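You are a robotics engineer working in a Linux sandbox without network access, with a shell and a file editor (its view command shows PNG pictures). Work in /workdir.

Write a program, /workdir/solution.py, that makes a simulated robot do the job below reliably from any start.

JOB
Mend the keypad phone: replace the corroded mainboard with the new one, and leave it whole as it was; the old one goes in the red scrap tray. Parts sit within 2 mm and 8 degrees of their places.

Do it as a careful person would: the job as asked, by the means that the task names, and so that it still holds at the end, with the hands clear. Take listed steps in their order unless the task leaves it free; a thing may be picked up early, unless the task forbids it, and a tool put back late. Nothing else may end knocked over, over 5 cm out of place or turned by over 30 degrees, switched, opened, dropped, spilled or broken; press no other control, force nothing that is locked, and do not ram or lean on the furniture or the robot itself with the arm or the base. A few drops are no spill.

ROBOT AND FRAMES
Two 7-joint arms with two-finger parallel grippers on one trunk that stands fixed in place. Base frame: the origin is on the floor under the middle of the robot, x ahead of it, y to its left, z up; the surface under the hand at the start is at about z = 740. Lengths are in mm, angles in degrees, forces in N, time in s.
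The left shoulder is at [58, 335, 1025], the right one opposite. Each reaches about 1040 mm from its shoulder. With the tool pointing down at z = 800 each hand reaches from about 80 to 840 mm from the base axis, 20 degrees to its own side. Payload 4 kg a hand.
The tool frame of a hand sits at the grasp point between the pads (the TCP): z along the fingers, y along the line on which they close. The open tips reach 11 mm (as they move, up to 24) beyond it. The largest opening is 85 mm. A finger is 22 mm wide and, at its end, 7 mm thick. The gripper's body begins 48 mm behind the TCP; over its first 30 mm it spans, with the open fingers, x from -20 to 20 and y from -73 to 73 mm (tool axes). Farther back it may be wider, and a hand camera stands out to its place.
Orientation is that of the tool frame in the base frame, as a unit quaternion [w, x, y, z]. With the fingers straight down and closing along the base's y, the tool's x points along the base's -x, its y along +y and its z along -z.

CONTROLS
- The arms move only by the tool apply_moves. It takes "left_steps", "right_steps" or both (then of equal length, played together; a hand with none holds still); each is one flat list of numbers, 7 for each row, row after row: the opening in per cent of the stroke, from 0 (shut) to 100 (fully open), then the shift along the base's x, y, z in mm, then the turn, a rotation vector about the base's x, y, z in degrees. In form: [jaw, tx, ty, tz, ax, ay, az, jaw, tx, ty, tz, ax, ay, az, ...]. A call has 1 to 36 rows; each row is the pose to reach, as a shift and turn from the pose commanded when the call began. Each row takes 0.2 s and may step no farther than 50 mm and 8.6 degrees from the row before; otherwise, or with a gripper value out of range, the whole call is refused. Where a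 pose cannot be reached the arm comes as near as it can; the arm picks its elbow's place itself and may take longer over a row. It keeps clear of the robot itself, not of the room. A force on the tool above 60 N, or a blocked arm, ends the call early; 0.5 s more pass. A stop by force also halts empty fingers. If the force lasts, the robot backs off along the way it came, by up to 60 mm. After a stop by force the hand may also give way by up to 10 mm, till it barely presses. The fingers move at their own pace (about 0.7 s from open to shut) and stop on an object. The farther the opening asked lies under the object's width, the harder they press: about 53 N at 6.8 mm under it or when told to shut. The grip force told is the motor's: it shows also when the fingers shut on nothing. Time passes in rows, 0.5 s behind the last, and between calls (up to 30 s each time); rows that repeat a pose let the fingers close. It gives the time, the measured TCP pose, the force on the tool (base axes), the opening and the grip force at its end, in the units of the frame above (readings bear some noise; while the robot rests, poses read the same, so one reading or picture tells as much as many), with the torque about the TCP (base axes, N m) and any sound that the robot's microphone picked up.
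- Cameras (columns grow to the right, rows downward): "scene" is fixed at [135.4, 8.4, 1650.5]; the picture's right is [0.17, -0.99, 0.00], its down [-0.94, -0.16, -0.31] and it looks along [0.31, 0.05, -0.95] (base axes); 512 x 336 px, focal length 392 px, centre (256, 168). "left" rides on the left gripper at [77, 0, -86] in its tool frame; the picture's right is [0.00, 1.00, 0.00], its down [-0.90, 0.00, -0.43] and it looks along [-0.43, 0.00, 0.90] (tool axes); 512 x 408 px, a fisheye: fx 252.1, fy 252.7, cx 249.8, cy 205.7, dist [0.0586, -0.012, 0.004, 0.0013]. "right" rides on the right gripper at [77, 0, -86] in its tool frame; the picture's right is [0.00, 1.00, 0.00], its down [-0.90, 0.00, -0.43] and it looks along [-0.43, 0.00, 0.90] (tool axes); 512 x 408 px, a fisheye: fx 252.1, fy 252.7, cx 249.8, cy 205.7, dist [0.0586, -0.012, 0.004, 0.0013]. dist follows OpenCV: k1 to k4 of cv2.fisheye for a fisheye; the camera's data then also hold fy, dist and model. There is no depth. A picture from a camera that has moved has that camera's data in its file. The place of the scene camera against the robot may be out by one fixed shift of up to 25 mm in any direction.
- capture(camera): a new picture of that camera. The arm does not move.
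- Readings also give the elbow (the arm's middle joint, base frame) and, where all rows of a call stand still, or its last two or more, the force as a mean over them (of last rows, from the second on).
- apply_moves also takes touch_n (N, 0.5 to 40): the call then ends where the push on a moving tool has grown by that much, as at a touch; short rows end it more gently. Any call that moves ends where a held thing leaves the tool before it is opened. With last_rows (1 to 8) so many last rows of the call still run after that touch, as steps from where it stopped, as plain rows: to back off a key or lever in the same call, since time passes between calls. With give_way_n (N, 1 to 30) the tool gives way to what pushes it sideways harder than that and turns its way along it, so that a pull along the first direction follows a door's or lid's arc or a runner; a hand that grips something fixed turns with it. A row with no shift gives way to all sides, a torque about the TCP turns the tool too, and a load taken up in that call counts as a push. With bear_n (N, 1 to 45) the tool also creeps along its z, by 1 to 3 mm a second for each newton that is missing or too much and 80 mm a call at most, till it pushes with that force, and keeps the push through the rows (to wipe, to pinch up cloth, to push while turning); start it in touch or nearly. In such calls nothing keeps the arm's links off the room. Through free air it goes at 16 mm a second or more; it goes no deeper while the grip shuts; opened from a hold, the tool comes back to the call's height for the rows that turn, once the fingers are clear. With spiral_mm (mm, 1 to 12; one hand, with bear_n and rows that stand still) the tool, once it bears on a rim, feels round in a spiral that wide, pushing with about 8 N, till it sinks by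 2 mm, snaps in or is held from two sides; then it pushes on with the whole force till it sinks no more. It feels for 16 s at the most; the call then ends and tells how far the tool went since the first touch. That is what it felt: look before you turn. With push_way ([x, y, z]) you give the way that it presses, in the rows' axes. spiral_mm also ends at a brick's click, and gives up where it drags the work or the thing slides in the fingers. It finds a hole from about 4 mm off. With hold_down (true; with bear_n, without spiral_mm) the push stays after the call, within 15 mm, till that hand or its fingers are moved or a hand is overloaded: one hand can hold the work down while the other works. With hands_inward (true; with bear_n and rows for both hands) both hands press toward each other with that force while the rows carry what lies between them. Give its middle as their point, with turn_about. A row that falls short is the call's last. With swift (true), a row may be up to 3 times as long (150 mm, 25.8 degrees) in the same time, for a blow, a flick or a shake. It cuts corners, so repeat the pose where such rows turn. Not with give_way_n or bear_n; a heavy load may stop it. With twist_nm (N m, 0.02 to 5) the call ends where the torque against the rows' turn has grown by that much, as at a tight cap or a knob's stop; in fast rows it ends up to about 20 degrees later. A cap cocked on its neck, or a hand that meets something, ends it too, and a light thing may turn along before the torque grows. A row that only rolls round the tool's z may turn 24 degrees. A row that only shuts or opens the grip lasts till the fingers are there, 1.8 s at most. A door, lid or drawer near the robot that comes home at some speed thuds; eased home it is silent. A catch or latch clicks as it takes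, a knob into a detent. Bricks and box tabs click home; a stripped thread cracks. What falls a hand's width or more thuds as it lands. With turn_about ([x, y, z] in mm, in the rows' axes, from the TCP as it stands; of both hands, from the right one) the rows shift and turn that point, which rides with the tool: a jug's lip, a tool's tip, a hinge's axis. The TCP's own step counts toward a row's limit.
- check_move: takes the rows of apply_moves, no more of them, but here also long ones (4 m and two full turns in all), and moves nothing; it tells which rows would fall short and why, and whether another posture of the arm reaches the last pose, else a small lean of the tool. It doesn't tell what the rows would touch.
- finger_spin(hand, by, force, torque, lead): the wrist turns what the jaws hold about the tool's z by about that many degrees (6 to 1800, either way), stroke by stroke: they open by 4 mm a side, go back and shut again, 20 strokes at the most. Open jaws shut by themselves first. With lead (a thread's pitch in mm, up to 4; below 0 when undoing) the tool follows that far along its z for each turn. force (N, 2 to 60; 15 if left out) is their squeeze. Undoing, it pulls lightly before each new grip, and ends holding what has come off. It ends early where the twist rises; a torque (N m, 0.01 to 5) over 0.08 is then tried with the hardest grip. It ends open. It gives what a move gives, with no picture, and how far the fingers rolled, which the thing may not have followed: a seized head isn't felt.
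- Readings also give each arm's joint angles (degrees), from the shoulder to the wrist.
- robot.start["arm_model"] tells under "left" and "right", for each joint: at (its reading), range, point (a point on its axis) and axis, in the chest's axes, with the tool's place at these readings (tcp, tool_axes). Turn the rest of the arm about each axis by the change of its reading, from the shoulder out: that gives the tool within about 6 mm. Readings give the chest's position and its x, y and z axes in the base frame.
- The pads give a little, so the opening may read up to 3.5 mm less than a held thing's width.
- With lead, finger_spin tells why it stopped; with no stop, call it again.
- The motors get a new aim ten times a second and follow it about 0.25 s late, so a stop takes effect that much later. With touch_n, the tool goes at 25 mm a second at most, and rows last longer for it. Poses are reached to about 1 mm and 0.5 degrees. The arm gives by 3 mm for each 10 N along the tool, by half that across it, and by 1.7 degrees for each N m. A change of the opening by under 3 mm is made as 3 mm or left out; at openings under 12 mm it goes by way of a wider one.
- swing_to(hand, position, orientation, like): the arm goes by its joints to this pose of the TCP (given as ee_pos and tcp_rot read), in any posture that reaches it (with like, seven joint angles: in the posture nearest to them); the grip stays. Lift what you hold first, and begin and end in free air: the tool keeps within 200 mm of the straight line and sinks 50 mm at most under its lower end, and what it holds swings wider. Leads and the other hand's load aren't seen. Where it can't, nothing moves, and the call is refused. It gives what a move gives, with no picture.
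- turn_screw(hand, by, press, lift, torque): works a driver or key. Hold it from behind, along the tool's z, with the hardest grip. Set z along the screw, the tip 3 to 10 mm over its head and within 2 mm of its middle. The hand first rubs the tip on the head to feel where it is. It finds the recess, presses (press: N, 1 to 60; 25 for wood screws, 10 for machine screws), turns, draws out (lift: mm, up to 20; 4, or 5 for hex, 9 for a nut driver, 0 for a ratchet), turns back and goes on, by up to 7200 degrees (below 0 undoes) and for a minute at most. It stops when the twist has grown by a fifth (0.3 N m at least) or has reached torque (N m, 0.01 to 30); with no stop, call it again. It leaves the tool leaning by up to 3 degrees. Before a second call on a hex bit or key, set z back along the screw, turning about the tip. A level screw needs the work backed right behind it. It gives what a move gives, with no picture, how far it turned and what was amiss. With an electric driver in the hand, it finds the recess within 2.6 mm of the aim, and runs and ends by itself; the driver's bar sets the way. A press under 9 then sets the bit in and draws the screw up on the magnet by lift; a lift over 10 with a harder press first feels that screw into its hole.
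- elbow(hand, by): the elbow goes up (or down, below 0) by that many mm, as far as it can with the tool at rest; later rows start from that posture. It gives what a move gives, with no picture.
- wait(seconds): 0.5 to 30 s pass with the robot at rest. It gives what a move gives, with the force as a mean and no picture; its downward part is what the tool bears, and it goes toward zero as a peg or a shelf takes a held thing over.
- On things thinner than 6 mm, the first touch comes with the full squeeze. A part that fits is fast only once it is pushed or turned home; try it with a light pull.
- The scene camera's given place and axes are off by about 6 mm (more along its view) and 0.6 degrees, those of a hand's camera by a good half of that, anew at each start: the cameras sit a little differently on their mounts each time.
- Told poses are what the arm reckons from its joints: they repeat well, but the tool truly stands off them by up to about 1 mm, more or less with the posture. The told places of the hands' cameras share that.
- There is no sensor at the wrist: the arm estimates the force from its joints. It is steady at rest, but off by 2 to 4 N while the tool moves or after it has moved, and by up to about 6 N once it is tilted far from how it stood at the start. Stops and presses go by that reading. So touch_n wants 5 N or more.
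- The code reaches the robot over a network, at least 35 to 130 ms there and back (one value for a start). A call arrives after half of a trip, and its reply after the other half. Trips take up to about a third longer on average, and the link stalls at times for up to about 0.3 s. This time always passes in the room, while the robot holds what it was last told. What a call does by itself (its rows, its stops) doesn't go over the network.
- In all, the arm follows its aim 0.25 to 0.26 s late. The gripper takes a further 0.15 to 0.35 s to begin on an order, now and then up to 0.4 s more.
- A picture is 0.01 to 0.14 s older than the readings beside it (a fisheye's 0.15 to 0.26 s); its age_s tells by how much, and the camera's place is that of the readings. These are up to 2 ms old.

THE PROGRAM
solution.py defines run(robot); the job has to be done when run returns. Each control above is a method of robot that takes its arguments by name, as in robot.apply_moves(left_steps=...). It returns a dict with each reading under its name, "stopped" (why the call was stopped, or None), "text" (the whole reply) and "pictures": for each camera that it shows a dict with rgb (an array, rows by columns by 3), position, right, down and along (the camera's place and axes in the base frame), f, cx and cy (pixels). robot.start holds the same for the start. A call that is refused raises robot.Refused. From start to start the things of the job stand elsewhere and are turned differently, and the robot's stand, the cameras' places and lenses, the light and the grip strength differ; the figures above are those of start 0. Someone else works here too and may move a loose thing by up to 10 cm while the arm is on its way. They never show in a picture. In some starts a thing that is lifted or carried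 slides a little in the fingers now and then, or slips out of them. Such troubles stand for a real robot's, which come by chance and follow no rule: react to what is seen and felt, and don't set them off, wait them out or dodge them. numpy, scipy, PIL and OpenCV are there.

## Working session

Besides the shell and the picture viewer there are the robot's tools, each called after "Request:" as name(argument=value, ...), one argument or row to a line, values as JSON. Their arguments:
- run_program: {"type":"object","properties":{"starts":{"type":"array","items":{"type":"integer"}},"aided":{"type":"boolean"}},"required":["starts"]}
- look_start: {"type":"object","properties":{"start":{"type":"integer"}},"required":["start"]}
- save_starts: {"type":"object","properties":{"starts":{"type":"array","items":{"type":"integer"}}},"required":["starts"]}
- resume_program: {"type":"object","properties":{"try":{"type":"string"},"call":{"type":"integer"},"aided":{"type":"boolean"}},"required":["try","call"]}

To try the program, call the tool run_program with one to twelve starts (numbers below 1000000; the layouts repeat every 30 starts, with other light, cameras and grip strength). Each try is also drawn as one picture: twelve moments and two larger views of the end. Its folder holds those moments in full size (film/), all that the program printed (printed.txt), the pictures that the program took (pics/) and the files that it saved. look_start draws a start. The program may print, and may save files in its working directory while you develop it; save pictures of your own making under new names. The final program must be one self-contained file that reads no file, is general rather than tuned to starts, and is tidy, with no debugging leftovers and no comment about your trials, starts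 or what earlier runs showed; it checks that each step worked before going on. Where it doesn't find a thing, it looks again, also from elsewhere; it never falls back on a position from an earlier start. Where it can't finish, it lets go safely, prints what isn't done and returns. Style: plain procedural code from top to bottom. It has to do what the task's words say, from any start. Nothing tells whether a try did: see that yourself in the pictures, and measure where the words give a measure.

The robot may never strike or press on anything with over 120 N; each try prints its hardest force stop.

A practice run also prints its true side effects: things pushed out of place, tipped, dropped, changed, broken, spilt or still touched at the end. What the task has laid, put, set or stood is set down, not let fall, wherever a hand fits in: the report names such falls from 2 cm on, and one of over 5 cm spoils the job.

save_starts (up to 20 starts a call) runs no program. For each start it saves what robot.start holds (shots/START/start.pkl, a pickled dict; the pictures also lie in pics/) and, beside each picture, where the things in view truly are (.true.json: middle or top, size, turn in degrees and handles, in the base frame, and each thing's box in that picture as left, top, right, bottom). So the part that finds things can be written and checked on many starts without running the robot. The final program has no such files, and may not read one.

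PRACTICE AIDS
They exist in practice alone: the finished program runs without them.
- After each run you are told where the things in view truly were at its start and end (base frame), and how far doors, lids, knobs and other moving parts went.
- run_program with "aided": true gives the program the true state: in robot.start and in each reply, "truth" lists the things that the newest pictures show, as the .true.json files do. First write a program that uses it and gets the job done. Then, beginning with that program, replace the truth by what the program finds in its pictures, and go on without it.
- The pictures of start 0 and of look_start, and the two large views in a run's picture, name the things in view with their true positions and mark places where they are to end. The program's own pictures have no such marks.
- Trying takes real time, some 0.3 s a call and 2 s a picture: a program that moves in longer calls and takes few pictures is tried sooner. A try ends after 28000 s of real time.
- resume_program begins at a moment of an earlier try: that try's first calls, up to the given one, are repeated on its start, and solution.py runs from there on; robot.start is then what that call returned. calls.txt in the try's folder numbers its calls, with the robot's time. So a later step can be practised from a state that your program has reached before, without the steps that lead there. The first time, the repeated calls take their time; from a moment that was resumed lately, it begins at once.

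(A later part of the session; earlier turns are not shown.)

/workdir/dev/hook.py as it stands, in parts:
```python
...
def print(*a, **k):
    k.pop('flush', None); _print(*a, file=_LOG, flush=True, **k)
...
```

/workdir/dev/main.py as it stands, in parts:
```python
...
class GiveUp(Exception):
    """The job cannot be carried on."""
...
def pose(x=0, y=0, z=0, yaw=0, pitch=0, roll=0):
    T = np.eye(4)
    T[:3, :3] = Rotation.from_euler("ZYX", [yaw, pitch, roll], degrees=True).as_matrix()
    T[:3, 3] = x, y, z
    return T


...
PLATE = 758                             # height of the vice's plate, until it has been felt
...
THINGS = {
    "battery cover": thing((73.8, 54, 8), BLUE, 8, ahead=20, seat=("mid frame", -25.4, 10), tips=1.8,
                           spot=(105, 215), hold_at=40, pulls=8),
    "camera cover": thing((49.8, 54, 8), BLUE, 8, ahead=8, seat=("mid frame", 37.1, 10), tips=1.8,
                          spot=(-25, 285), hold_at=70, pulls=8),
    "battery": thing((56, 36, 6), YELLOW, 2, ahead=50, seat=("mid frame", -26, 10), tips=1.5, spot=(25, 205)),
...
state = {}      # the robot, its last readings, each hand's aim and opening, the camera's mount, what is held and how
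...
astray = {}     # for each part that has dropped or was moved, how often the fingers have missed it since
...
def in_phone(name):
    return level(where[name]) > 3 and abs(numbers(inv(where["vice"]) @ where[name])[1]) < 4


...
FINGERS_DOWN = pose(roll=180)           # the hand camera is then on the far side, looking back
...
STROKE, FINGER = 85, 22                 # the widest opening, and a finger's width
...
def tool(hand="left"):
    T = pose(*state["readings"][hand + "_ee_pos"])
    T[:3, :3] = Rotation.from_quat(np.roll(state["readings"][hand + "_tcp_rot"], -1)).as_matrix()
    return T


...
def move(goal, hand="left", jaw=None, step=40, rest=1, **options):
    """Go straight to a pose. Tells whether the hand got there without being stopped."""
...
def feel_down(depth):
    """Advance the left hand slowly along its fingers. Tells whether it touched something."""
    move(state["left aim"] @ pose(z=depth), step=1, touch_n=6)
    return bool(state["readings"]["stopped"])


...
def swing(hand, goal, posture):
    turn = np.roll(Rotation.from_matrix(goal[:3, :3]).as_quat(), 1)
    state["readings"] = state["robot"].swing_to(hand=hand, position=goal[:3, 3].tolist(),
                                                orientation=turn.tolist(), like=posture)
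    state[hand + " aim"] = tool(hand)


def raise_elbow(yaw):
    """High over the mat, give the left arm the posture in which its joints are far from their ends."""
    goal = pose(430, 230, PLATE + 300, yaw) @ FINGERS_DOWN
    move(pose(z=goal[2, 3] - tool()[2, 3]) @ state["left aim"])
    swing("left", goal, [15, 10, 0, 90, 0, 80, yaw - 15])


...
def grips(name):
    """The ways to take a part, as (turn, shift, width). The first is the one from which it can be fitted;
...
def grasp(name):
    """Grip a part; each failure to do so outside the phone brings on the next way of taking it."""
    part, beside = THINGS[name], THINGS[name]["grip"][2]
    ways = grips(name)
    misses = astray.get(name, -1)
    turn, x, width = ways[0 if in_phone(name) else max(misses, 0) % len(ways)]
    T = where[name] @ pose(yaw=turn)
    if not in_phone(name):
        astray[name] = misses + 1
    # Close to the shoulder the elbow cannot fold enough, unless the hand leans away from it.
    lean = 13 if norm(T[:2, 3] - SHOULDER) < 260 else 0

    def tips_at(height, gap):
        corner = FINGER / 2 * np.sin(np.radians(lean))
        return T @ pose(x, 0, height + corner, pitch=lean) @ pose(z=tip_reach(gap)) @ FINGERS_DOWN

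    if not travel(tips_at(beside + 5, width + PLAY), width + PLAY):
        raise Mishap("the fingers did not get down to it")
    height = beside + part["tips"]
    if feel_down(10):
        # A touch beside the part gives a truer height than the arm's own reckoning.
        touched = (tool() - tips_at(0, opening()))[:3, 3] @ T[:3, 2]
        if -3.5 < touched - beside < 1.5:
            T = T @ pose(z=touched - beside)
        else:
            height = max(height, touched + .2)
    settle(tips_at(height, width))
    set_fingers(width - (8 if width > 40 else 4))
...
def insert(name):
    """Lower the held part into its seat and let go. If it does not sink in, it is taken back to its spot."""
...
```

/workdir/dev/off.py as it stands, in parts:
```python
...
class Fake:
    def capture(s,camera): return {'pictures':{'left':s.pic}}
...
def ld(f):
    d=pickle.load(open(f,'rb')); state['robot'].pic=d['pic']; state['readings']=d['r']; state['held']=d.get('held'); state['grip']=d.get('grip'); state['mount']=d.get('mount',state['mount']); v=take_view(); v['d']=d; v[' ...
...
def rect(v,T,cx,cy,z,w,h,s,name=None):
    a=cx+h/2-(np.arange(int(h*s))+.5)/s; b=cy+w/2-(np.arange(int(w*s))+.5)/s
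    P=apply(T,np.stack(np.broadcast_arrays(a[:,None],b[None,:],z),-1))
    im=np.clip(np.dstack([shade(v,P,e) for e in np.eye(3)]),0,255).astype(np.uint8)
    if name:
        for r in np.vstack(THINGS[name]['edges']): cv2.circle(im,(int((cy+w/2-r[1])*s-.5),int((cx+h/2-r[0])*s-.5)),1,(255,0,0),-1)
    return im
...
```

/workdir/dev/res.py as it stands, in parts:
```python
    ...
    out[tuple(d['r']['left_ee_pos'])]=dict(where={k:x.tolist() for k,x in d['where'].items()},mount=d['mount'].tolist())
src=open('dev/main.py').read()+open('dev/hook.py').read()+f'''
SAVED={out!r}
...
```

```bash
cd /workdir; for r in runs/050_*; do echo $r; cut -c1-170 $r/log.txt; done
```

```text
runs/050_start103
     3 swing right [ 14.   24.6 -27.5  81.6  11.4  76.5 138. ] [  5.9  14.7  -5.7  98.7   1.3  66.4 168.3]
     9 swing left [115.2 -45.9  76.2  93.3  44.7  97.5 142.7] [ 13.5  10.8  -1.7  92.3   0.2  77.2 164.8]
    31 calibrated q 0.79 [-6.1 -0.1 -3.5 -0.7  0.5 -0.2] [430.8 165.  757.8   0.5   0.    0. ] err   0.8  -0.0 z -0.2 yaw  0.5 tilt 0
    37 v007 look new board     ok s 0.86 q 0.86 d [ 0.7  0.9 -0.1] lvl -4.3 err   0.7   0.9 z -0.5 yaw  0.4 tilt 0
    42 v009 look tray          ok s 0.68 q 1.00 d [-0.3  0.2 -0. ] lvl -12.3 err   0.8   0.5 z -0.5 yaw  0.5 tilt 0
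[74.4, 44.3, 35.1, 95.0, -31.6, 50.7, -26.6]
runs/050_start12
     4 swing right [ 16.6  22.1 -23.1  74.1   8.5  85.4 141.1] [-10.    7.5 -14.4 108.1   2.2  64.3 175. ]
    11 swing left [138.4 -46.4  80.6  88.4  46.2  97.8 126.3] [ 13.5  10.5  -1.7  92.5   0.4  76.9 164.9]
    33 calibrated q 0.97 [-0.4  1.8  4.9  0.3 -0.2  0.2] [378.5 115.2 757.4  -0.4   0.    0. ] err  -1.5   0.2 z -0.6 yaw -0.4 tilt 0
    40 v007 look new board     ok s 0.88 q 0.93 d [-0.1  0.5  0. ] lvl -4.3 err  -1.4  -0.1 z -0.9 yaw -0.4 tilt 0
    44 v009 look tray          ok s 0.68 q 1.00 d [-0.3 -0.7  0. ] lvl -12.3 err  -1.4   0.5 z -0.9 yaw -0.4 tilt 0
[79.6, 44.9, 30.9, 91.7, -27.7, 51.3, -38.0]
runs/050_start17
     4 swing right [  7.4  33.7 -32.   70.2  17.4  80.6 142.2] [-12.1   7.7 -16.3 107.9   2.6  64.5 175. ]
    11 swing left [140.2 -45.8  82.5  87.1  45.8  97.4 126.7] [ 14.9  10.6   0.2  92.5  -0.1  77.  165.3]
    32 calibrated q 0.83 [1.5 0.9 2.2 0.  0.2 0.2] [378.6 115.3 757.7  -0.2   0.    0. ] err  -1.4   0.3 z -0.3 yaw -0.2 tilt 0
    39 v007 look new board     ok s 0.85 q 0.86 d [1.  0.3 0. ] lvl -4.3 err  -1.1   0.1 z -0.6 yaw -0.1 tilt 0
    43 v009 look tray          ok s 0.68 q 1.00 d [ 0.6 -0.7  0. ] lvl -12.3 err  -1.3   0.5 z -0.6 yaw -0.2 tilt 0
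[79.0, 44.6, 29.8, 91.9, -26.8, 50.8, -39.2]
runs/050_start2
     5 swing right [ 25.3  28.8 -16.8  81.4   8.4  71.  137.1] [  4.5  14.8  -5.9  98.6   1.7  66.7 169.3]
    22 swing left [   3.5   34.1   46.7   65.1  -24.1   89.9 -142.2] [ 10.3  10.9  -5.6  92.2   1.   77.2 164. ]
    43 calibrated q 0.69 [-0.3  0.8 -1.  -0.3  0.4  0.2] [430.3 164.3 757.9   0.1   0.    0. ] err   0.3  -0.7 z -0.1 yaw  0.1 tilt 0
    49 v007 look new board     ok s 0.87 q 0.86 d [ 1.4  0.4 -0. ] lvl -4.3 err   0.2  -0.5 z -0.4 yaw  0.1 tilt 0
    53 v009 look tray          ok s 0.68 q 1.00 d [-1.1 -0.   0.1] lvl -12.3 err   0.0  -0.1 z -0.4 yaw  0.2 tilt 0
[74.9, 44.6, 35.7, 94.8, -31.6, 51.0, -26.9]
runs/050_start25
     3 swing right [ 19.3  25.  -21.7  80.1   9.4  76.6 138.6] [  4.6  20.9  -5.8  89.7   2.2  69.4 169.2]
     9 swing left [-55.3  33.9 -90.3  93.2  33.9  87.4 143.2] [ 12.3  10.8  -3.3  92.2   0.6  77.1 164.3]
    30 calibrated q 0.71 [-3.8 -1.3  4.   0.4  0.1 -0.6] [480.8 165.9 757.5  -0.    0.    0. ] err   0.8   0.9 z -0.5 yaw -0.0 tilt 0
    37 v007 look new board     ok s 0.88 q 0.93 d [ 0.7  0.4 -0. ] lvl -4.3 err   1.0   0.9 z -0.8 yaw -0.1 tilt 0
    41 v009 look tray          ok s 0.69 q 1.00 d [-0.1 -0.9 -0.1] lvl -12.3 err   0.7   0.7 z -0.8 yaw -0.2 tilt 0
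[70.2, 48.3, 37.8, 87.8, -33.7, 55.7, -22.3]
runs/050_start448
     4 swing right [  4.4  18.  -31.9  78.9   9.3  85.5 144.2] [-10.2   8.1 -14.3 107.4   2.3  64.8 175. ]
    22 swing left [  20.6   21.3   42.1   82.5  -14.2   81.5 -158.6] [ 10.8  10.7  -5.   92.3   0.9  77.1 164. ]
    44 calibrated q 0.81 [-0.8 -0.2 -2.6 -0.3 -0.  -0.2] [380.  114.9 757.    0.2   0.    0. ] err  -0.0  -0.1 z -1.0 yaw  0.2 tilt 0
    50 v007 look new board     ok s 0.88 q 0.90 d [1.2 0.  0. ] lvl -4.3 err  -0.2  -0.2 z -1.3 yaw  0.2 tilt 0
    54 v009 look tray          ok s 0.68 q 1.00 d [-1.1 -0.7  0. ] lvl -12.3 err  -0.0  -0.3 z -1.3 yaw  0.3 tilt 0
[79.4, 45.0, 31.0, 91.6, -28.1, 51.3, -38.0]
runs/050_start7809
     4 swing right [ -6.4  18.8 -43.3  86.   13.   80.1 142.3] [-41.2  12.5 -42.7 105.4   9.1  65.8 175.4]
    11 swing left [140.7 -37.5  94.4  86.3  37.5  90.1 134.9] [ 14.2  10.6  -1.1  92.5   0.5  76.9 164.8]
    32 calibrated q 1.00 [-0.3 -3.4 -3.1 -0.5  0.2 -0. ] [379.7  64.3 757.7   0.4   0.    0. ] err  -0.3  -0.7 z -0.3 yaw  0.4 tilt 0
    38 v007 look new board     ok s 0.86 q 0.86 d [ 1.1  0.2 -0. ] lvl -4.3 err  -0.2  -0.5 z -0.6 yaw  0.4 tilt 0
    42 v009 look tray          ok s 0.69 q 1.00 d [ 0.1 -0.2  0. ] lvl -12.3 err  -0.2  -0.7 z -0.6 yaw  0.4 tilt 0
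[82.0, 50.4, 34.2, 80.9, -30.5, 58.3, -41.5]
```

```bash
cd /workdir; grep -H -c "did not get hold" runs/043*/printed.txt runs/03[4-9]*/log.txt | grep -v ":0"; grep -B3 -A4 "small camera: the fingers did not" runs/03[4-9]*/log.txt | cut -c6-200 | head -60; grep -h "picked small camera" runs/03[7-9]*/log.txt | cut -c1-140; cat runs/043*/printed.txt | sort | uniq -c | sort -rn
```

```text
runs/043_start334/printed.txt:2
runs/043_start661/printed.txt:1
runs/043_start775/printed.txt:1
runs/043_start992/printed.txt:1
runs/034_start15/log.txt:6
runs/037_start0/log.txt:6
runs/037_start2/log.txt:1
runs/038_start0/log.txt:11
runs/038_start6/log.txt:1
037_start0/log.txt-   292 v033 look small camera  NO s 0.04 q 0.00 d [ 2.4  5.3 -0. ] lvl -12.3 err  29.2   4.5 z -0.8 yaw -28.0 tilt 0
037_start0/log.txt-The small camera is not where it was; searching.
037_start0/log.txt-   296 v035 look small camera  ok s 0.90 q 1.00 d [-0.6  0.1 12.2] lvl -4.3 err   0.6  -0.9 z  7.2 yaw  0.2 tilt 0
037_start0/log.txt:The small camera: the fingers did not get hold of it.
037_start0/log.txt-   314 v036 look small camera  ok s 0.91 q 1.00 d [ 0.2 -0.1 -0.1] lvl -4.3 err   0.9  -0.9 z  7.2 yaw  0.1 tilt 0
037_start0/log.txt:The small camera: the fingers did not get hold of it.
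037_start0/log.txt-   332 v037 look small camera  ok s 0.91 q 1.00 d [-0.1  0.1  0.1] lvl -4.3 err   0.7  -0.8 z  7.2 yaw  0.2 tilt 0
037_start0/log.txt:The small camera: the fingers did not get hold of it.
037_start0/log.txt-   350 v038 look small camera  ok s 0.92 q 1.00 d [-0.1 -0.   0.1] lvl -4.3 err   0.7  -0.9 z  7.2 yaw  0.3 tilt 0
037_start0/log.txt:The small camera: the fingers did not get hold of it.
037_start0/log.txt-   368 v039 look small camera  ok s 0.89 q 1.00 d [-0.  -0.2 -0.5] lvl -4.3 err   0.8  -1.1 z  7.2 yaw -0.2 tilt 0
037_start0/log.txt:The small camera: the fingers did not get hold of it.
037_start0/log.txt-   386 v040 look small camera  ok s 0.90 q 1.00 d [-0.2  0.1  0.7] lvl -4.3 err   0.6  -1.0 z  7.2 yaw  0.5 tilt 0
037_start0/log.txt:The small camera: the fingers did not get hold of it.
037_start0/log.txt-Stopped: the small camera could not be brought to its place. Not done: take out the small camera, put the old board in the scrap tray, fit the new board, fit the small camera, 
037_start0/log.txt-   403 end

038_start6/log.txt-   286 v030 look vice          ok s 0.66 q 1.00 d [ 0.2 -0.4 -0. ] lvl 0.0 err  -0.6  -0.0 z -0.2 yaw -0.4 tilt 0
038_start6/log.txt-   288 v031 look small camera  ok s 0.84 q 1.00 d [-0.4  0.3 -0. ] lvl 9.0 err  -1.0  -0.2 z -0.2 yaw -0.4 tilt 0
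038_start6/log.txt-   296    STOPPED stopped in row 4 (left hand): the force on the tool passed its limit at 60 N (the readings are from after the stop); the commanded pose is now the mea
038_start6/log.txt:The small camera: the fingers did not get hold of it.
038_start6/log.txt-   302 v033 look vice          ok s 0.66 q 1.00 d [-0.1 -0.2  0. ] lvl 0.0 err  -0.7  -0.2 z -0.2 yaw -0.3 tilt 0
038_start6/log.txt-   304 v034 look small camera  ok s 0.89 q 1.00 d [ 0.7 -0.3 -2. ] lvl 9.0 err  -1.3  -0.8 z -0.2 yaw -1.4 tilt 0
038_start6/log.txt-   319      picked small camera touch 0.2 grip [-0.5  0.  25.7] tips 1.3 op 9.9 g 28.9 q 1.00
038_start6/log.txt-   327      release small camera lvl -11.9
   285      picked small camera touch 0.4 grip [ 0.5  0.  27.1] tips 2.7 op 8.8 g 39.6 q 1.00
   284      picked small camera touch 0.0 grip [-0.4  0.  26. ] tips 1.6 op 9.9 g 31.6 q 1.00
   396      picked small camera touch 0.4 grip [ 0.2  0.  25.6] tips 1.2 op 9.9 g 31.0 q 1.00
   309      picked small camera touch 0.0 grip [-0.5  0.  25.6] tips 1.2 op 9.9 g 29.1 q 1.00
   422      picked small camera touch 0.1 grip [ 0.2  0.  25.5] tips 1.0 op 9.9 g 28.3 q 1.00
   481      picked small camera touch 0.2 grip [ 0.6  0.  25.5] tips 1.0 op 10.1 g 32.6 q 1.00
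   593      picked small camera touch 0.1 grip [ 0.3  0.  24.9] tips 0.4 op 10.1 g 33.7 q 1.00
   306      picked small camera touch 0.2 grip [ 0.7  0.  25.1] tips 0.6 op 10.0 g 17.3 q 1.00
   491      picked small camera touch 0.2 grip [ 0.1  0.  25.5] tips 1.0 op 10.0 g 28.3 q 1.00
   511      picked small camera touch 0.2 grip [ 0.2  0.  25.9] tips 1.5 op 10.1 g 29.4 q 1.00
   629      picked small camera touch 0.2 grip [-0.2  0.  25.5] tips 1.1 op 10.1 g 32.4 q 1.00
   302      picked small camera touch 0.4 grip [-0.1  0.  25.7] tips 1.2 op 9.9 g 26.0 q 1.00
   415      picked small camera touch 0.3 grip [-0.2  0.  25.5] tips 1.0 op 9.9 g 29.7 q 1.00
   322      picked small camera touch 0.5 grip [ 0.3  0.  26.8] tips 2.3 op 8.7 g 34.0 q 1.00
   441      picked small camera touch 0.2 grip [ 0.1  0.  25.4] tips 0.9 op 9.9 g 29.9 q 1.00
   297      picked small camera touch 0.5 grip [ 0.3  0.  25.1] tips 0.6 op 9.9 g 19.3 q 1.00
   409      picked small camera touch 0.3 grip [-0.1  0.  25.2] tips 0.8 op 9.9 g 28.6 q 1.00
   319      picked small camera touch 0.2 grip [-0.5  0.  25.7] tips 1.3 op 9.9 g 28.9 q 1.00
   433      picked small camera touch 0.2 grip [ 0.6  0.  25.7] tips 1.2 op 9.9 g 28.7 q 1.00
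   501      picked small camera touch 0.3 grip [-0.5  0.  25.3] tips 0.8 op 10.0 g 22.5 q 1.00
   618      picked small camera touch 0.2 grip [ 0.4  0.  25.8] tips 1.3 op 10.0 g 22.1 q 1.00
     15 Searching for the old board.
     13 The old board: something is in the fingers' way.
     13 Searching for the ringer.
     10 The ringer: something is in the fingers' way.
      8 The phone has its new board and is whole again; the old board lies in the scrap tray.
      5 The small camera: the fingers did not get hold of it.
      3 The ringer: it lay askew and is taken anew.
      3 The battery: it slipped out of the fingers.
      3 Searching for the small camera.
      3 Searching for the battery.
      1 The small camera: something is in the fingers' way.
      1 The small camera: it slipped out of the fingers.
      1 The small camera: it lay askew and is taken anew.
      1 The shield lid: it lay askew and is taken anew.
      1 The old board: it slipped out of the fingers.
      1 The new board: it slipped out of the fingers.
      1 The new board: it lay askew and is taken anew.
      1 The camera cover: it slipped out of the fingers.
      1 The camera cover: it lay askew and is taken anew.
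      1 The battery: it lay askew and is taken anew.
      1 The battery: it did not go into its seat.
      1 Stopped: the phone, the new board or the tray was not found. Not done: take out the battery cover, take out the camera cover, take out the battery, take out the ringer, take out the mid frame, take out the shield lid, take out the small camera, put the old board in the scrap tray, fit the new board, fit the small camera, fit the shield lid, fit the mid frame, fit the ringer, fit the battery, fit the camera cover, fit the battery cover.
      1 Stopped: the old board could not be brought to its place. Not done: put the old board in the scrap tray, fit the new board, fit the small camera, fit the shield lid, fit the mid frame, fit the ringer, fit the battery, fit the camera cover, fit the battery cover.
      1 Searching for the tray.
      1 Searching for the new board.
      1 Searching for the camera cover.
```

```bash
cd /workdir; for r in 775 992 334; do echo $r; cat runs/043_start$r/printed.txt | head -5; awk '{printf "%s:%.1f%s ", $1,$2-p,($4=="capture"?"C":""); p=$2}' runs/043_start$r/calls.txt | cut -d' ' -f165-240; echo; done
```

```text
775
The small camera: the fingers did not get hold of it.
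Searching for the ringer.
The ringer: it lay askew and is taken anew.
The phone has its new board and is whole again; the old board lies in the scrap tray.
165:1.6 166:1.7 167:1.2 168:0.1C 169:1.7 170:0.0C 171:1.5 172:0.1C 173:1.5 174:0.0C 175:1.4 176:2.2 177:2.7 178:0.9 179:1.0 180:1.0 181:1.0 182:1.7 183:1.2 184:2.2 185:2.6 186:3.7 187:1.8 188:1.7 189:1.9 190:0.1C 191:1.9 192:0.1C 193:1.3 194:0.0C 195:2.0 196:0.1C 197:1.2 198:2.2 199:2.5 200:0.9 201:1.0 202:1.0 203:1.0 204:1.9 205:2.2 206:1.4 207:1.3 208:0.1C 209:1.4 210:0.2C 211:2.0 212:0.1C 213:1.2 214:2.2 215:2.6 216:1.0 217:1.0 218:1.0 219:1.0 220:1.8 221:1.2 222:1.9 223:2.6 224:3.7 225:1.8 226:1.8 227:1.4 228:0.0C 229:1.7 230:0.1C 231:1.3 232:0.1C 233:1.5 234:0.1C 235:1.2 236:2.2 237:2.7 238:1.0 239:1.0 240:0.9

992
The battery: it slipped out of the fingers.
Searching for the battery.
The small camera: the fingers did not get hold of it.
Searching for the small camera.
The small camera: it slipped out of the fingers.
165:1.0 166:1.0 167:1.0 168:1.8 169:1.2 170:1.2 171:1.2 172:1.2 173:1.3 174:1.4 175:1.6 176:1.0 177:2.2 178:2.6 179:4.0 180:1.8 181:1.8 182:1.2 183:0.1C 184:1.7 185:0.1C 186:1.5 187:0.1C 188:1.5 189:0.1C 190:1.3 191:2.2 192:2.8 193:1.0 194:1.0 195:1.8 196:1.2 197:2.2 198:2.6 199:3.5 200:1.9 201:1.8 202:1.9 203:0.1C 204:1.9 205:0.1C 206:1.3 207:0.1C 208:1.6 209:0.1C 210:1.2 211:2.2 212:2.8 213:1.0 214:1.1 215:1.8 216:1.2 217:2.0 218:2.6 219:3.7 220:1.8 221:1.8 222:1.4 223:0.1C 224:1.7 225:0.1C 226:1.4 227:0.1C 228:1.5 229:0.1C 230:1.3 231:2.2 232:2.8 233:1.0 234:1.0 235:1.0 236:1.0 237:1.8 238:1.4 239:4.0 240:3.2

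334
The small camera: the fingers did not get hold of it.
The small camera: the fingers did not get hold of it.
The phone has its new board and is whole again; the old board lies in the scrap tray.
165:0.1C 166:1.6 167:0.1C 168:1.5 169:0.0C 170:2.0 171:0.0C 172:1.2 173:2.2 174:2.6 175:0.9 176:1.0 177:1.7 178:1.2 179:2.2 180:2.5 181:4.0 182:2.2 183:1.9 184:1.4 185:0.0C 186:1.8 187:0.1C 188:1.2 189:0.1C 190:1.4 191:0.1C 192:1.2 193:2.1 194:2.7 195:0.9 196:1.0 197:2.1 198:1.8 199:1.3 200:1.4 201:0.0C 202:1.3 203:0.1C 204:1.4 205:0.0C 206:1.2 207:2.2 208:2.4 209:0.9 210:2.0 211:1.7 212:1.4 213:1.4 214:0.0C 215:1.3 216:0.0C 217:1.5 218:0.0C 219:1.2 220:2.2 221:2.7 222:0.9 223:1.0 224:0.9 225:1.0 226:1.8 227:1.1 228:2.0 229:2.5 230:3.5 231:1.6 232:1.8 233:1.8 234:0.1C 235:1.6 236:0.1C 237:1.3 238:0.0C 239:1.5 240:0.0C
```

```bash
cd /workdir; cat > solution.py <<'EOF'
def run(robot):
    print("\n".join(l[:260] for l in robot.start["text"].splitlines() if not l.startswith(("right", "chest"))))
    r = robot.capture(camera="left")
    print([t for t in r["truth"] if "small cam" in t["name"] or "corroded" in t["name"]])
EOF
```

```text
(no output)
```

Request:
resume_program(
  try="043_start334",
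  call=197,
  aided=true,
)

```text
start 334: the program ran to its end; ended at 292 s after 1 calls; force stops 0; side effects: kp camera is still touched; picture: runs/051_start334/film.png
truly, at the start (base frame, mm): new mainboard middle [435.0, 0.0, 756.0], turned -90.0 degrees; front shell middle [380.0, 115.0, 763.0], turned -90.0 degrees; mid frame middle [380.0, 115.0, 769.0], turned -90.0 degrees; battery cover middle [355.0, 115.0, 777.0], turned -90.0 degrees; camera cover middle [417.0, 115.0, 777.0], turned -90.0 degrees; red scrap tray top [335.0, -120.0, 750.0], turned -90.0 degrees; scrap tray middle [335.0, -120.0, 755.0], turned -90.0 degrees; keypad phone leaflet middle [670.0, 51.0, 873.0], turned -85.0 degrees; phone vice middle [380.0, 115.0, 754.0], turned -90.0 degrees; grey work board middle [380.0, 115.0, 747.0], turned -90.0 degrees
truly, at the end (base frame, mm): new mainboard middle [436.0, 2.0, 756.0], turned -90.0 degrees; shield lid middle [349.0, 255.0, 748.0], turned -90.0 degrees; small camera middle [428.0, 119.0, 771.0], turned -89.0 degrees; slim battery middle [405.0, 320.0, 749.0], turned -90.0 degrees; ringer middle [348.0, 313.0, 749.0], turned -90.0 degrees; front shell middle [381.0, 119.0, 763.0], turned -89.0 degrees; mid frame middle [443.0, 239.0, 752.0], turned -90.0 degrees; battery cover middle [486.0, 329.0, 750.0], turned -90.0 degrees; camera cover middle [356.0, 400.0, 750.0], turned -90.0 degrees; corroded mainboard middle [381.0, 119.0, 768.0], turned -89.0 degrees; red scrap tray top [336.0, -119.0, 750.0], turned -90.0 degrees; phone vice middle [381.0, 119.0, 754.0], turned -89.0 degrees; grey work board middle [380.0, 116.0, 747.0], turned -90.0 degrees; scrap tray middle [336.0, -119.0, 755.0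], turned -90.0 degrees; keypad phone leaflet middle [670.0, 51.0, 873.0], turned -85.0 degrees
time_s: 291.6
left_ee_pos: [427.2, 118.8, 794.6]
left_tcp_rot: [0.002, 1.0, 0.018, -0.001]
left_wrist_force: [0.5, -1.9, 2.3]
left_mean force: [0.22, -1.91, 1.76]
left_wrist_torque: [0.0, -0.16, 0.15]
left_opening: 7.1
left_grip_force: 45.2
left_joint angles: [29.5, 36.1, 0.0, 110.0, -0.4, 33.9, -31.1]
left_elbow: [278.1, 213.0, 1364.9]
left joints allow a turn about the tool's z of: [270.0, -200.0]
[{'name': 'small camera', 'centre': [428.0, 119.0, 771.0], 'size': [10.0, 10.0, 8.0], 'yaw': -89.0, 'tilt': 0, 'foot_top_z': [767.0, 775.0]}, {'name': 'corroded mainboard', 'centre': [381.0, 119.0, 768.0], 'size': [46.0, 112.0, 5.0], 'yaw': -89.0, 'tilt': 0, 'foot_top_z': [765.0, 771.0]}]
```

Request:
resume_program(
  try="043_start775",
  call=204,
  aided=true,
)

```text
start 775: the program ran to its end; ended at 307 s after 1 calls; force stops 0; side effects: kp camera is still touched; picture: runs/052_start775/film.png
truly, at the start (base frame, mm): new mainboard middle [535.0, 50.0, 756.0], turned -90.0 degrees; front shell middle [480.0, 165.0, 763.0], turned -90.0 degrees; mid frame middle [480.0, 165.0, 769.0], turned -90.0 degrees; battery cover middle [455.0, 165.0, 777.0], turned -90.0 degrees; camera cover middle [517.0, 165.0, 777.0], turned -90.0 degrees; red scrap tray top [435.0, -70.0, 750.0], turned -90.0 degrees; scrap tray middle [435.0, -70.0, 755.0], turned -90.0 degrees; phone vice middle [480.0, 165.0, 754.0], turned -90.0 degrees; grey work board middle [480.0, 165.0, 747.0], turned -90.0 degrees; keypad phone leaflet middle [761.0, 168.0, 873.0], turned -86.0 degrees
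truly, at the end (base frame, mm): new mainboard middle [536.0, 52.0, 756.0], turned -90.0 degrees; shield lid middle [448.0, 305.0, 748.0], turned -89.0 degrees; small camera middle [530.0, 171.0, 771.0], turned -89.0 degrees; slim battery middle [505.0, 370.0, 749.0], turned -90.0 degrees; ringer middle [446.0, 362.0, 749.0], turned -90.0 degrees; front shell middle [483.0, 169.0, 763.0], turned -88.0 degrees; mid frame middle [544.0, 290.0, 752.0], turned -89.0 degrees; battery cover middle [585.0, 380.0, 750.0], turned -90.0 degrees; camera cover middle [455.0, 450.0, 750.0], turned -90.0 degrees; corroded mainboard middle [483.0, 169.0, 768.0], turned -88.0 degrees; red scrap tray top [436.0, -68.0, 750.0], turned -90.0 degrees; phone vice middle [483.0, 169.0, 754.0], turned -88.0 degrees; grey work board middle [481.0, 167.0, 747.0], turned -90.0 degrees; scrap tray middle [436.0, -68.0, 755.0], turned -90.0 degrees; keypad phone leaflet middle [761.0, 168.0, 873.0], turned -86.0 degrees
time_s: 306.2
left_ee_pos: [530.2, 170.5, 793.3]
left_tcp_rot: [0.0, 1.0, 0.011, 0.0]
left_wrist_force: [-0.5, 1.1, 3.2]
left_mean force: [-0.22, 0.66, 1.96]
left_wrist_torque: [-0.16, 0.07, -0.07]
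left_opening: 7.0
left_grip_force: 48.5
left_joint angles: [21.0, 42.5, 3.8, 95.2, -3.9, 42.5, -16.6]
left_elbow: [326.9, 233.0, 1334.9]
left joints allow a turn about the tool's z of: [240.0, -200.0]
[{'name': 'small camera', 'centre': [530.0, 171.0, 771.0], 'size': [10.0, 10.0, 8.0], 'yaw': -89.0, 'tilt': 0, 'foot_top_z': [767.0, 775.0]}, {'name': 'corroded mainboard', 'centre': [483.0, 169.0, 768.0], 'size': [46.0, 112.0, 5.0], 'yaw': -88.0, 'tilt': 0, 'foot_top_z': [765.0, 771.0]}]
```

```bash
cd /workdir; cat > solution.py <<'EOF'
def run(robot):
    s = robot.start
    print(s["left_ee_pos"], s["left_wrist_force"], s["left_opening"], s["stopped"])
    for k in range(3):
        r = robot.apply_moves(left_steps=[s["left_opening"] / .85, 0, 0, 0, 0, 0, 0] * 2)
        print(r["left_ee_pos"], r["left_wrist_force"])
EOF
```

```text
(no output)
```

Request:
resume_program(
  try="043_start334",
  call=194,
)

```text
start 334: the program ran to its end; ended at 290 s after 3 calls; force stops 0; side effects: kp old is still touched; picture: runs/053_start334/film.png
truly, at the start (base frame, mm): new mainboard middle [435.0, 0.0, 756.0], turned -90.0 degrees; front shell middle [380.0, 115.0, 763.0], turned -90.0 degrees; mid frame middle [380.0, 115.0, 769.0], turned -90.0 degrees; battery cover middle [355.0, 115.0, 777.0], turned -90.0 degrees; camera cover middle [417.0, 115.0, 777.0], turned -90.0 degrees; red scrap tray top [335.0, -120.0, 750.0], turned -90.0 degrees; scrap tray middle [335.0, -120.0, 755.0], turned -90.0 degrees; keypad phone leaflet middle [670.0, 51.0, 873.0], turned -85.0 degrees; phone vice middle [380.0, 115.0, 754.0], turned -90.0 degrees; grey work board middle [380.0, 115.0, 747.0], turned -90.0 degrees
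truly, at the end (base frame, mm): new mainboard middle [436.0, 2.0, 756.0], turned -90.0 degrees; shield lid middle [349.0, 255.0, 748.0], turned -90.0 degrees; slim battery middle [405.0, 320.0, 749.0], turned -90.0 degrees; ringer middle [348.0, 313.0, 749.0], turned -90.0 degrees; front shell middle [381.0, 119.0, 763.0], turned -89.0 degrees; mid frame middle [443.0, 239.0, 752.0], turned -90.0 degrees; battery cover middle [486.0, 329.0, 750.0], turned -90.0 degrees; camera cover middle [356.0, 400.0, 750.0], turned -90.0 degrees; corroded mainboard middle [381.0, 119.0, 768.0], turned -89.0 degrees; red scrap tray top [336.0, -119.0, 750.0], turned -90.0 degrees; phone vice middle [381.0, 119.0, 754.0], turned -89.0 degrees; grey work board middle [380.0, 116.0, 747.0], turned -90.0 degrees; scrap tray middle [336.0, -119.0, 755.0], turned -90.0 degrees; keypad phone leaflet middle [670.0, 51.0, 873.0], turned -85.0 degrees
[426.1, 118.7, 792.3] [0.9, -2.4, 2.0] 17.2 stopped in row 10 (left hand): the force on the tool changed by as much as was asked; the commanded pose now lies on the row's line, as far along as the tool got
[426.1, 118.7, 792.3] [0.8, -2.3, 1.7]
[426.1, 118.7, 792.3] [0.7, -2.1, 1.7]
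[426.1, 118.7, 792.3] [0.6, -2.3, 1.6]
```

Request:
resume_program(
  try="043_start334",
  call=196,
)

```text
start 334: the program ran to its end; ended at 292 s after 3 calls; force stops 0; side effects: none; picture: runs/054_start334/film.png
truly, at the start (base frame, mm): new mainboard middle [435.0, 0.0, 756.0], turned -90.0 degrees; front shell middle [380.0, 115.0, 763.0], turned -90.0 degrees; mid frame middle [380.0, 115.0, 769.0], turned -90.0 degrees; battery cover middle [355.0, 115.0, 777.0], turned -90.0 degrees; camera cover middle [417.0, 115.0, 777.0], turned -90.0 degrees; red scrap tray top [335.0, -120.0, 750.0], turned -90.0 degrees; scrap tray middle [335.0, -120.0, 755.0], turned -90.0 degrees; keypad phone leaflet middle [670.0, 51.0, 873.0], turned -85.0 degrees; phone vice middle [380.0, 115.0, 754.0], turned -90.0 degrees; grey work board middle [380.0, 115.0, 747.0], turned -90.0 degrees
truly, at the end (base frame, mm): new mainboard middle [436.0, 2.0, 756.0], turned -90.0 degrees; shield lid middle [349.0, 255.0, 748.0], turned -90.0 degrees; small camera middle [428.0, 120.0, 771.0], turned -89.0 degrees; slim battery middle [405.0, 320.0, 749.0], turned -90.0 degrees; ringer middle [348.0, 313.0, 749.0], turned -90.0 degrees; front shell middle [381.0, 119.0, 763.0], turned -89.0 degrees; mid frame middle [443.0, 239.0, 752.0], turned -90.0 degrees; battery cover middle [486.0, 329.0, 750.0], turned -90.0 degrees; camera cover middle [356.0, 400.0, 750.0], turned -90.0 degrees; corroded mainboard middle [381.0, 119.0, 768.0], turned -89.0 degrees; red scrap tray top [336.0, -119.0, 750.0], turned -90.0 degrees; phone vice middle [381.0, 119.0, 754.0], turned -89.0 degrees; grey work board middle [380.0, 117.0, 747.0], turned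 -90.0 degrees; scrap tray middle [336.0, -119.0, 755.0], turned -90.0 degrees; keypad phone leaflet middle [670.0, 51.0, 873.0], turned -85.0 degrees
[427.1, 118.9, 793.4] [-0.2, -0.7, 1.0] 17.2 None
[427.0, 118.9, 793.4] [-0.3, -0.6, 0.9]
[427.0, 118.9, 793.4] [-0.2, -0.6, 0.9]
[427.0, 118.9, 793.4] [-0.1, -0.6, 1.1]
```

```bash
cd /workdir; grep -n "look new board\|look small camera" runs/038_start6/log.txt | cut -c1-70; cat > /tmp/d.py <<'EOF'
import sys; sys.path.insert(0,'dev')
from off import *
import re
L=open('runs/038_start6/log.txt').read()
ims=[]
for m in re.finditer(r'(v\d\d\d) look (new board|small camera) +ok',L):
    v=ld('runs/038_start6/%s.pkl'%m[1]); w=v['d']['where']
    T=w['new board']@pose(47,0,1.6) if m[2]=='new board' else w['small camera']
    ims.append(rect(v,T,0,0,0,30,30,10))
ims=ims[:8]+[np.zeros_like(ims[0])]*(8-len(ims[:8]))
cv2.imwrite('/tmp/d.png',np.vstack([np.hstack(ims[:4]),np.hstack(ims[4:])])[...,::-1])
EOF
python /tmp/d.py
```

```text
34:   288 v031 look small camera  ok s 0.84 q 1.00 d [-0.4  0.3 -0. ] 
38:   304 v034 look small camera  ok s 0.89 q 1.00 d [ 0.7 -0.3 -2. ] 
41:   332 v036 look small camera  ok s 0.93 q 1.00 d [-0.4 -0.7 -0.1] 
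49:   372 v043 look new board     ok s 0.84 q 0.86 d [ 1.8  0.6 -0.5] 
55:   409 v046 look new board     ok s 0.94 q 1.00 d [ 0.2 -0.2 -0.3] 
57:   418 v047 look small camera  ok s 0.92 q 1.00 d [-0.   0.2 -0.4] 
60:   436 v049 look new board     ok s 0.66 q 1.00 d [-0.2 -0.3  0.1] 
64:   457 v051 look small camera  ok s 0.87 q 1.00 d [-0.2  0.1  0.5] 
69:   484 v054 look new board     ok s 0.65 q 1.00 d [0.1 0.1 0.2] lvl
```

View /tmp/d.png

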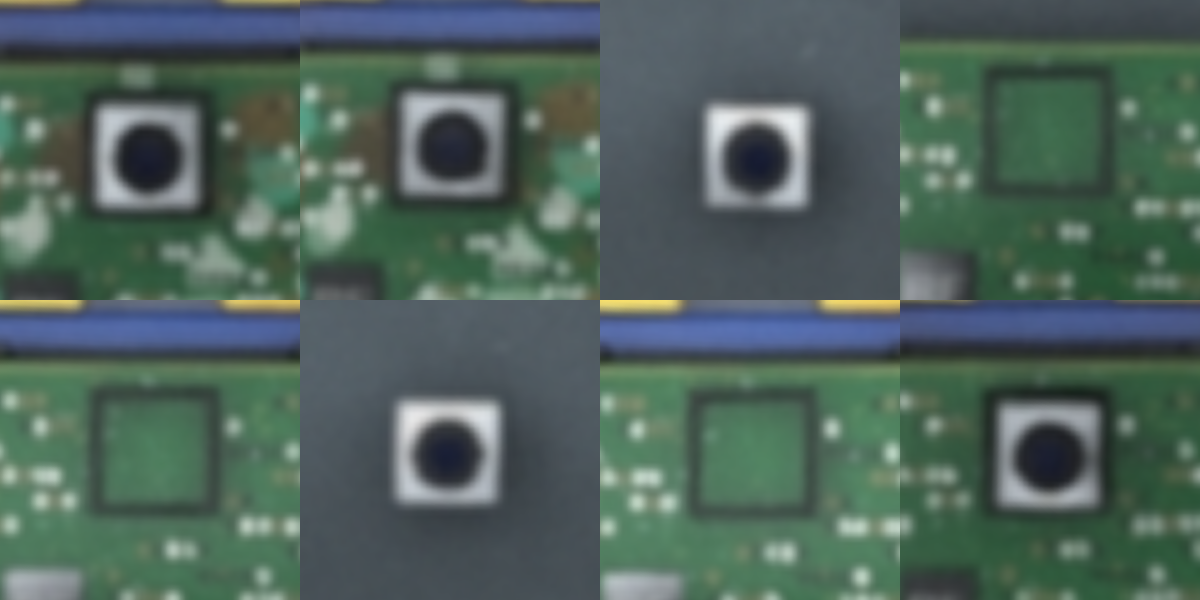

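```bash
cd /workdir; python - <<'EOF'
s=open('dev/main.py').read()
def rep(a,b):
    global s
    assert s.count(a)==1,(s.count(a),a)
    s=s.replace(a,b)
rep('''    goal = pose(430, 230, PLATE + 300, yaw) @ FINGERS_DOWN
    move(pose(z=goal[2, 3] - tool()[2, 3]) @ state["left aim"])
    swing("left", goal, [15, 10, 0, 90, 0, 80, yaw - 15])
''','''    move(pose(z=PLATE + 300 - tool()[2, 3]) @ state["left aim"])
    for x, y in ((430, 230), (380, 200), (480, 160)):
        with suppress(state["robot"].Refused):
            swing("left", pose(x, y, PLATE + 300, yaw) @ FINGERS_DOWN, [15, 10, 0, 90, 0, 80, yaw - 15])
            return
    raise GiveUp("the left arm found no way into its working posture")
''')
rep('''    part, beside = THINGS[name], THINGS[name]["grip"][2]
    ways = grips(name)
''','''    beside = THINGS[name]["grip"][2]
    height = beside + THINGS[name]["tips"]
    ways = grips(name)
''')
rep('''    if not in_phone(name):
        astray[name] = misses + 1
''','''    if not in_phone(name):
        astray[name] = misses + 1
    elif name == "small camera":
        # Its socket leaves little of its base to hold, so it is drawn out by its barrel.
        width, height = 8, 4.3
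''')
rep('''    height = beside + part["tips"]
    if feel_down(10):''','''    if feel_down(10):''')
rep('''    def tips_at(height, gap):
        corner = FINGER / 2 * np.sin(np.radians(lean))
        return T @ pose(x, 0, height + corner, pitch=lean)''','''    def tips_at(z, gap):
        corner = FINGER / 2 * np.sin(np.radians(lean))
        return T @ pose(x, 0, z + corner, pitch=lean)''')
open('dev/main.py','w').write(s)
EOF
cat dev/main.py dev/hook.py > solution.py; python -c "import solution"; rm -f log.txt; awk 'length>120' dev/main.py
```

```text
(no output)
```

Request:
run_program(
  starts=[334,775,103,448],
  aided=true,
)

```text
start 334: the program ran to its end; ended at 842 s after 553 calls; force stops 0; side effects: none; picture: runs/055_start334/film.png
truly, at the start (base frame, mm): new mainboard middle [435.0, 0.0, 756.0], turned -90.0 degrees; front shell middle [380.0, 115.0, 763.0], turned -90.0 degrees; mid frame middle [380.0, 115.0, 769.0], turned -90.0 degrees; battery cover middle [355.0, 115.0, 777.0], turned -90.0 degrees; camera cover middle [417.0, 115.0, 777.0], turned -90.0 degrees; red scrap tray top [335.0, -120.0, 750.0], turned -90.0 degrees; scrap tray middle [335.0, -120.0, 755.0], turned -90.0 degrees; keypad phone leaflet middle [670.0, 51.0, 873.0], turned -85.0 degrees; phone vice middle [380.0, 115.0, 754.0], turned -90.0 degrees; grey work board middle [380.0, 115.0, 747.0], turned -90.0 degrees
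truly, at the end (base frame, mm): front shell middle [382.0, 119.0, 763.0], turned -89.0 degrees; mid frame middle [382.0, 119.0, 769.0], turned -89.0 degrees; battery cover middle [356.0, 118.0, 777.0], turned -89.0 degrees; camera cover middle [419.0, 120.0, 777.0], turned -89.0 degrees; corroded mainboard middle [336.0, -119.0, 752.0], turned -90.0 degrees; red scrap tray top [336.0, -119.0, 750.0], turned -90.0 degrees; phone vice middle [382.0, 119.0, 754.0], turned -89.0 degrees; grey work board middle [381.0, 116.0, 747.0], turned -90.0 degrees; scrap tray middle [336.0, -119.0, 755.0], turned -90.0 degrees; keypad phone leaflet middle [670.0, 51.0, 873.0], turned -85.0 degrees
57
The phone has its new board and is whole again; the old board lies in the scrap tray.
   842 end

start 775: the program ran to its end; ended at 796 s after 508 calls; force stops 0; side effects: none; picture: runs/055_start775/film.png
truly, at the start (base frame, mm): new mainboard middle [535.0, 50.0, 756.0], turned -90.0 degrees; front shell middle [480.0, 165.0, 763.0], turned -90.0 degrees; mid frame middle [480.0, 165.0, 769.0], turned -90.0 degrees; battery cover middle [455.0, 165.0, 777.0], turned -90.0 degrees; camera cover middle [517.0, 165.0, 777.0], turned -90.0 degrees; red scrap tray top [435.0, -70.0, 750.0], turned -90.0 degrees; scrap tray middle [435.0, -70.0, 755.0], turned -90.0 degrees; phone vice middle [480.0, 165.0, 754.0], turned -90.0 degrees; grey work board middle [480.0, 165.0, 747.0], turned -90.0 degrees; keypad phone leaflet middle [761.0, 168.0, 873.0], turned -86.0 degrees
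truly, at the end (base frame, mm): front shell middle [483.0, 169.0, 763.0], turned -88.0 degrees; mid frame middle [483.0, 169.0, 769.0], turned -88.0 degrees; battery cover middle [458.0, 168.0, 777.0], turned -88.0 degrees; camera cover middle [520.0, 170.0, 777.0], turned -88.0 degrees; corroded mainboard middle [437.0, -69.0, 752.0], turned -90.0 degrees; red scrap tray top [436.0, -69.0, 750.0], turned -90.0 degrees; phone vice middle [483.0, 169.0, 754.0], turned -88.0 degrees; grey work board middle [481.0, 166.0, 747.0], turned -90.0 degrees; scrap tray middle [436.0, -69.0, 755.0], turned -90.0 degrees; keypad phone leaflet middle [761.0, 168.0, 873.0], turned -86.0 degrees
27
The phone has its new board and is whole again; the old board lies in the scrap tray.
   796 end

start 103: the program ran to its end; ended at 862 s after 548 calls; force stops 0; side effects: none; picture: runs/055_start103/film.png
truly, at the start (base frame, mm): new mainboard middle [485.0, 50.0, 756.0], turned -90.0 degrees; front shell middle [430.0, 165.0, 763.0], turned -90.0 degrees; mid frame middle [430.0, 165.0, 769.0], turned -90.0 degrees; battery cover middle [405.0, 165.0, 777.0], turned -90.0 degrees; camera cover middle [467.0, 165.0, 777.0], turned -90.0 degrees; red scrap tray top [385.0, -70.0, 750.0], turned -90.0 degrees; scrap tray middle [385.0, -70.0, 755.0], turned -90.0 degrees; phone vice middle [430.0, 165.0, 754.0], turned -90.0 degrees; grey work board middle [430.0, 165.0, 747.0], turned -90.0 degrees; keypad phone leaflet middle [728.0, 176.0, 873.0], turned -96.0 degrees
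truly, at the end (base frame, mm): front shell middle [434.0, 170.0, 763.0], turned -88.0 degrees; mid frame middle [434.0, 170.0, 769.0], turned -88.0 degrees; battery cover middle [408.0, 169.0, 777.0], turned -88.0 degrees; camera cover middle [471.0, 171.0, 777.0], turned -88.0 degrees; corroded mainboard middle [386.0, -69.0, 752.0], turned -90.0 degrees; red scrap tray top [387.0, -68.0, 750.0], turned -90.0 degrees; phone vice middle [434.0, 170.0, 754.0], turned -88.0 degrees; grey work board middle [431.0, 167.0, 747.0], turned -90.0 degrees; scrap tray middle [387.0, -68.0, 755.0], turned -90.0 degrees; keypad phone leaflet middle [728.0, 176.0, 873.0], turned -96.0 degrees
23
The phone has its new board and is whole again; the old board lies in the scrap tray.
   862 end

start 448: the program ran to its end; ended at 850 s after 545 calls; force stops 0; side effects: none; picture: runs/055_start448/film.png
truly, at the start (base frame, mm): new mainboard middle [435.0, 0.0, 756.0], turned -90.0 degrees; front shell middle [380.0, 115.0, 763.0], turned -90.0 degrees; mid frame middle [380.0, 115.0, 769.0], turned -90.0 degrees; battery cover middle [355.0, 115.0, 777.0], turned -90.0 degrees; camera cover middle [417.0, 115.0, 777.0], turned -90.0 degrees; red scrap tray top [335.0, -120.0, 750.0], turned -90.0 degrees; keypad phone leaflet middle [682.0, 210.0, 873.0], turned -85.0 degrees; scrap tray middle [335.0, -120.0, 755.0], turned -90.0 degrees; phone vice middle [380.0, 115.0, 754.0], turned -90.0 degrees; grey work board middle [380.0, 115.0, 747.0], turned -90.0 degrees
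truly, at the end (base frame, mm): front shell middle [383.0, 116.0, 763.0], turned -89.0 degrees; mid frame middle [383.0, 116.0, 769.0], turned -89.0 degrees; battery cover middle [358.0, 116.0, 777.0], turned -90.0 degrees; camera cover middle [420.0, 117.0, 777.0], turned -89.0 degrees; corroded mainboard middle [335.0, -120.0, 752.0], turned -90.0 degrees; red scrap tray top [336.0, -119.0, 750.0], turned -90.0 degrees; phone vice middle [383.0, 116.0, 754.0], turned -89.0 degrees; grey work board middle [381.0, 116.0, 747.0], turned -90.0 degrees; scrap tray middle [336.0, -119.0, 755.0], turned -90.0 degrees; keypad phone leaflet middle [682.0, 210.0, 873.0], turned -85.0 degrees
47
The phone has its new board and is whole again; the old board lies in the scrap tray.
   850 end
```

```bash
cd /workdir; cp dev/main.py solution.py; for r in runs/055_*; do echo $r; grep -E "picked small|release small|^The|Search|STOPPED|home|wiggle shield| NO " $r/log.txt | sed 's/^.*\] *//; s/{[^}]*}//g' | cut -c1-130 | grep -v "^ *$"; done; grep -h "wiggle shield" runs/055_*/log.txt | cut -c1-130
```

```text
runs/055_start103
tips 4.2 op 7.2 g 43.8 q 1.00
   331      release small camera lvl -12.4
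   420      home new board True proud 0.03
tips 1.1 op 10.1 g 32.1 q 1.00
   453      release small camera lvl 8.9
   466      home small camera True proud -0.27
   515      home shield lid True proud -0.07
576      home mid frame True proud 1.03
   626      home ringer True proud -0.27
   673      home battery True proud -0.37
lvl 15.0 err  14.4   0.7 z -0.2 yaw  0.3 tilt 2
Searching for the camera cover.
The camera cover: it lay askew and is taken anew.
808      home camera cover True proud 1.33
860      home battery cover True proud 1.23
The phone has its new board and is whole again; the old board lies in the scrap tray.
runs/055_start334
tips 4.2 op 7.1 g 49.0 q 1.00
   317      release small camera lvl -12.0
   424      home new board True proud 0.17
tips 0.2 op 9.9 g 36.5 q 1.00
   461      release small camera lvl 9.7
   474      home small camera True proud -0.23
The shield lid: the fingers did not get hold of it.
Searching for the shield lid.
The shield lid: the fingers did not get down to it.
Searching for the shield lid.
The shield lid: it lay askew and is taken anew.
   594      home shield lid True proud -0.03
647      home mid frame True proud 1.17
   694      home ringer True proud -0.03
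   739      home battery True proud -0.13
792      home camera cover True proud 1.47
841      home battery cover True proud 1.57
The phone has its new board and is whole again; the old board lies in the scrap tray.
runs/055_start448
tips 4.1 op 7.2 g 38.3 q 1.00
   328      release small camera lvl -11.2
   415      home new board True proud -0.03
tips 1.3 op 10.0 g 20.4 q 1.00
   449      release small camera lvl 8.7
   462      home small camera True proud -0.43
   509      home shield lid True proud 0.07
The mid frame: it did not go into its seat.
644      home mid frame True proud 0.77
   693      home ringer True proud -0.03
   737      home battery True proud -0.23
790      home camera cover True proud 1.47
849      home battery cover True proud 1.47
The phone has its new board and is whole again; the old board lies in the scrap tray.
runs/055_start775
tips 4.3 op 7.0 g 54.3 q 1.00
   328      release small camera lvl -12.6
   419      home new board True proud -0.13
tips 0.4 op 10.0 g 38.7 q 1.00
   454      release small camera lvl 9.4
   467      home small camera True proud -0.73
   518      home shield lid True proud -0.23
581      home mid frame True proud 0.97
   631      home ringer True proud -0.43
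   687      home battery True proud -0.63
743      home camera cover True proud 1.07
794      home battery cover True proud 1.27
The phone has its new board and is whole again; the old board lies in the scrap tray.
   501      wiggle shield lid [ 0.2 -0.   0.4] -> [-0.2  0.2  0.5] F [0.6, 2.2, 1.8]
   580      wiggle shield lid [-0.   0.1  0.4] -> [-0.1  0.3  0.3] F [0.0, -2.9, 1.8]
   495      wiggle shield lid [ 0.4 -0.6  0.8] -> [-0.2 -0.   0.6] F [1.2, -0.1, 3.1]
   504      wiggle shield lid [ 0.4 -0.8  0.4] -> [-0.1  0.6  0.1] F [0.1, 0.1, 2.5]
```

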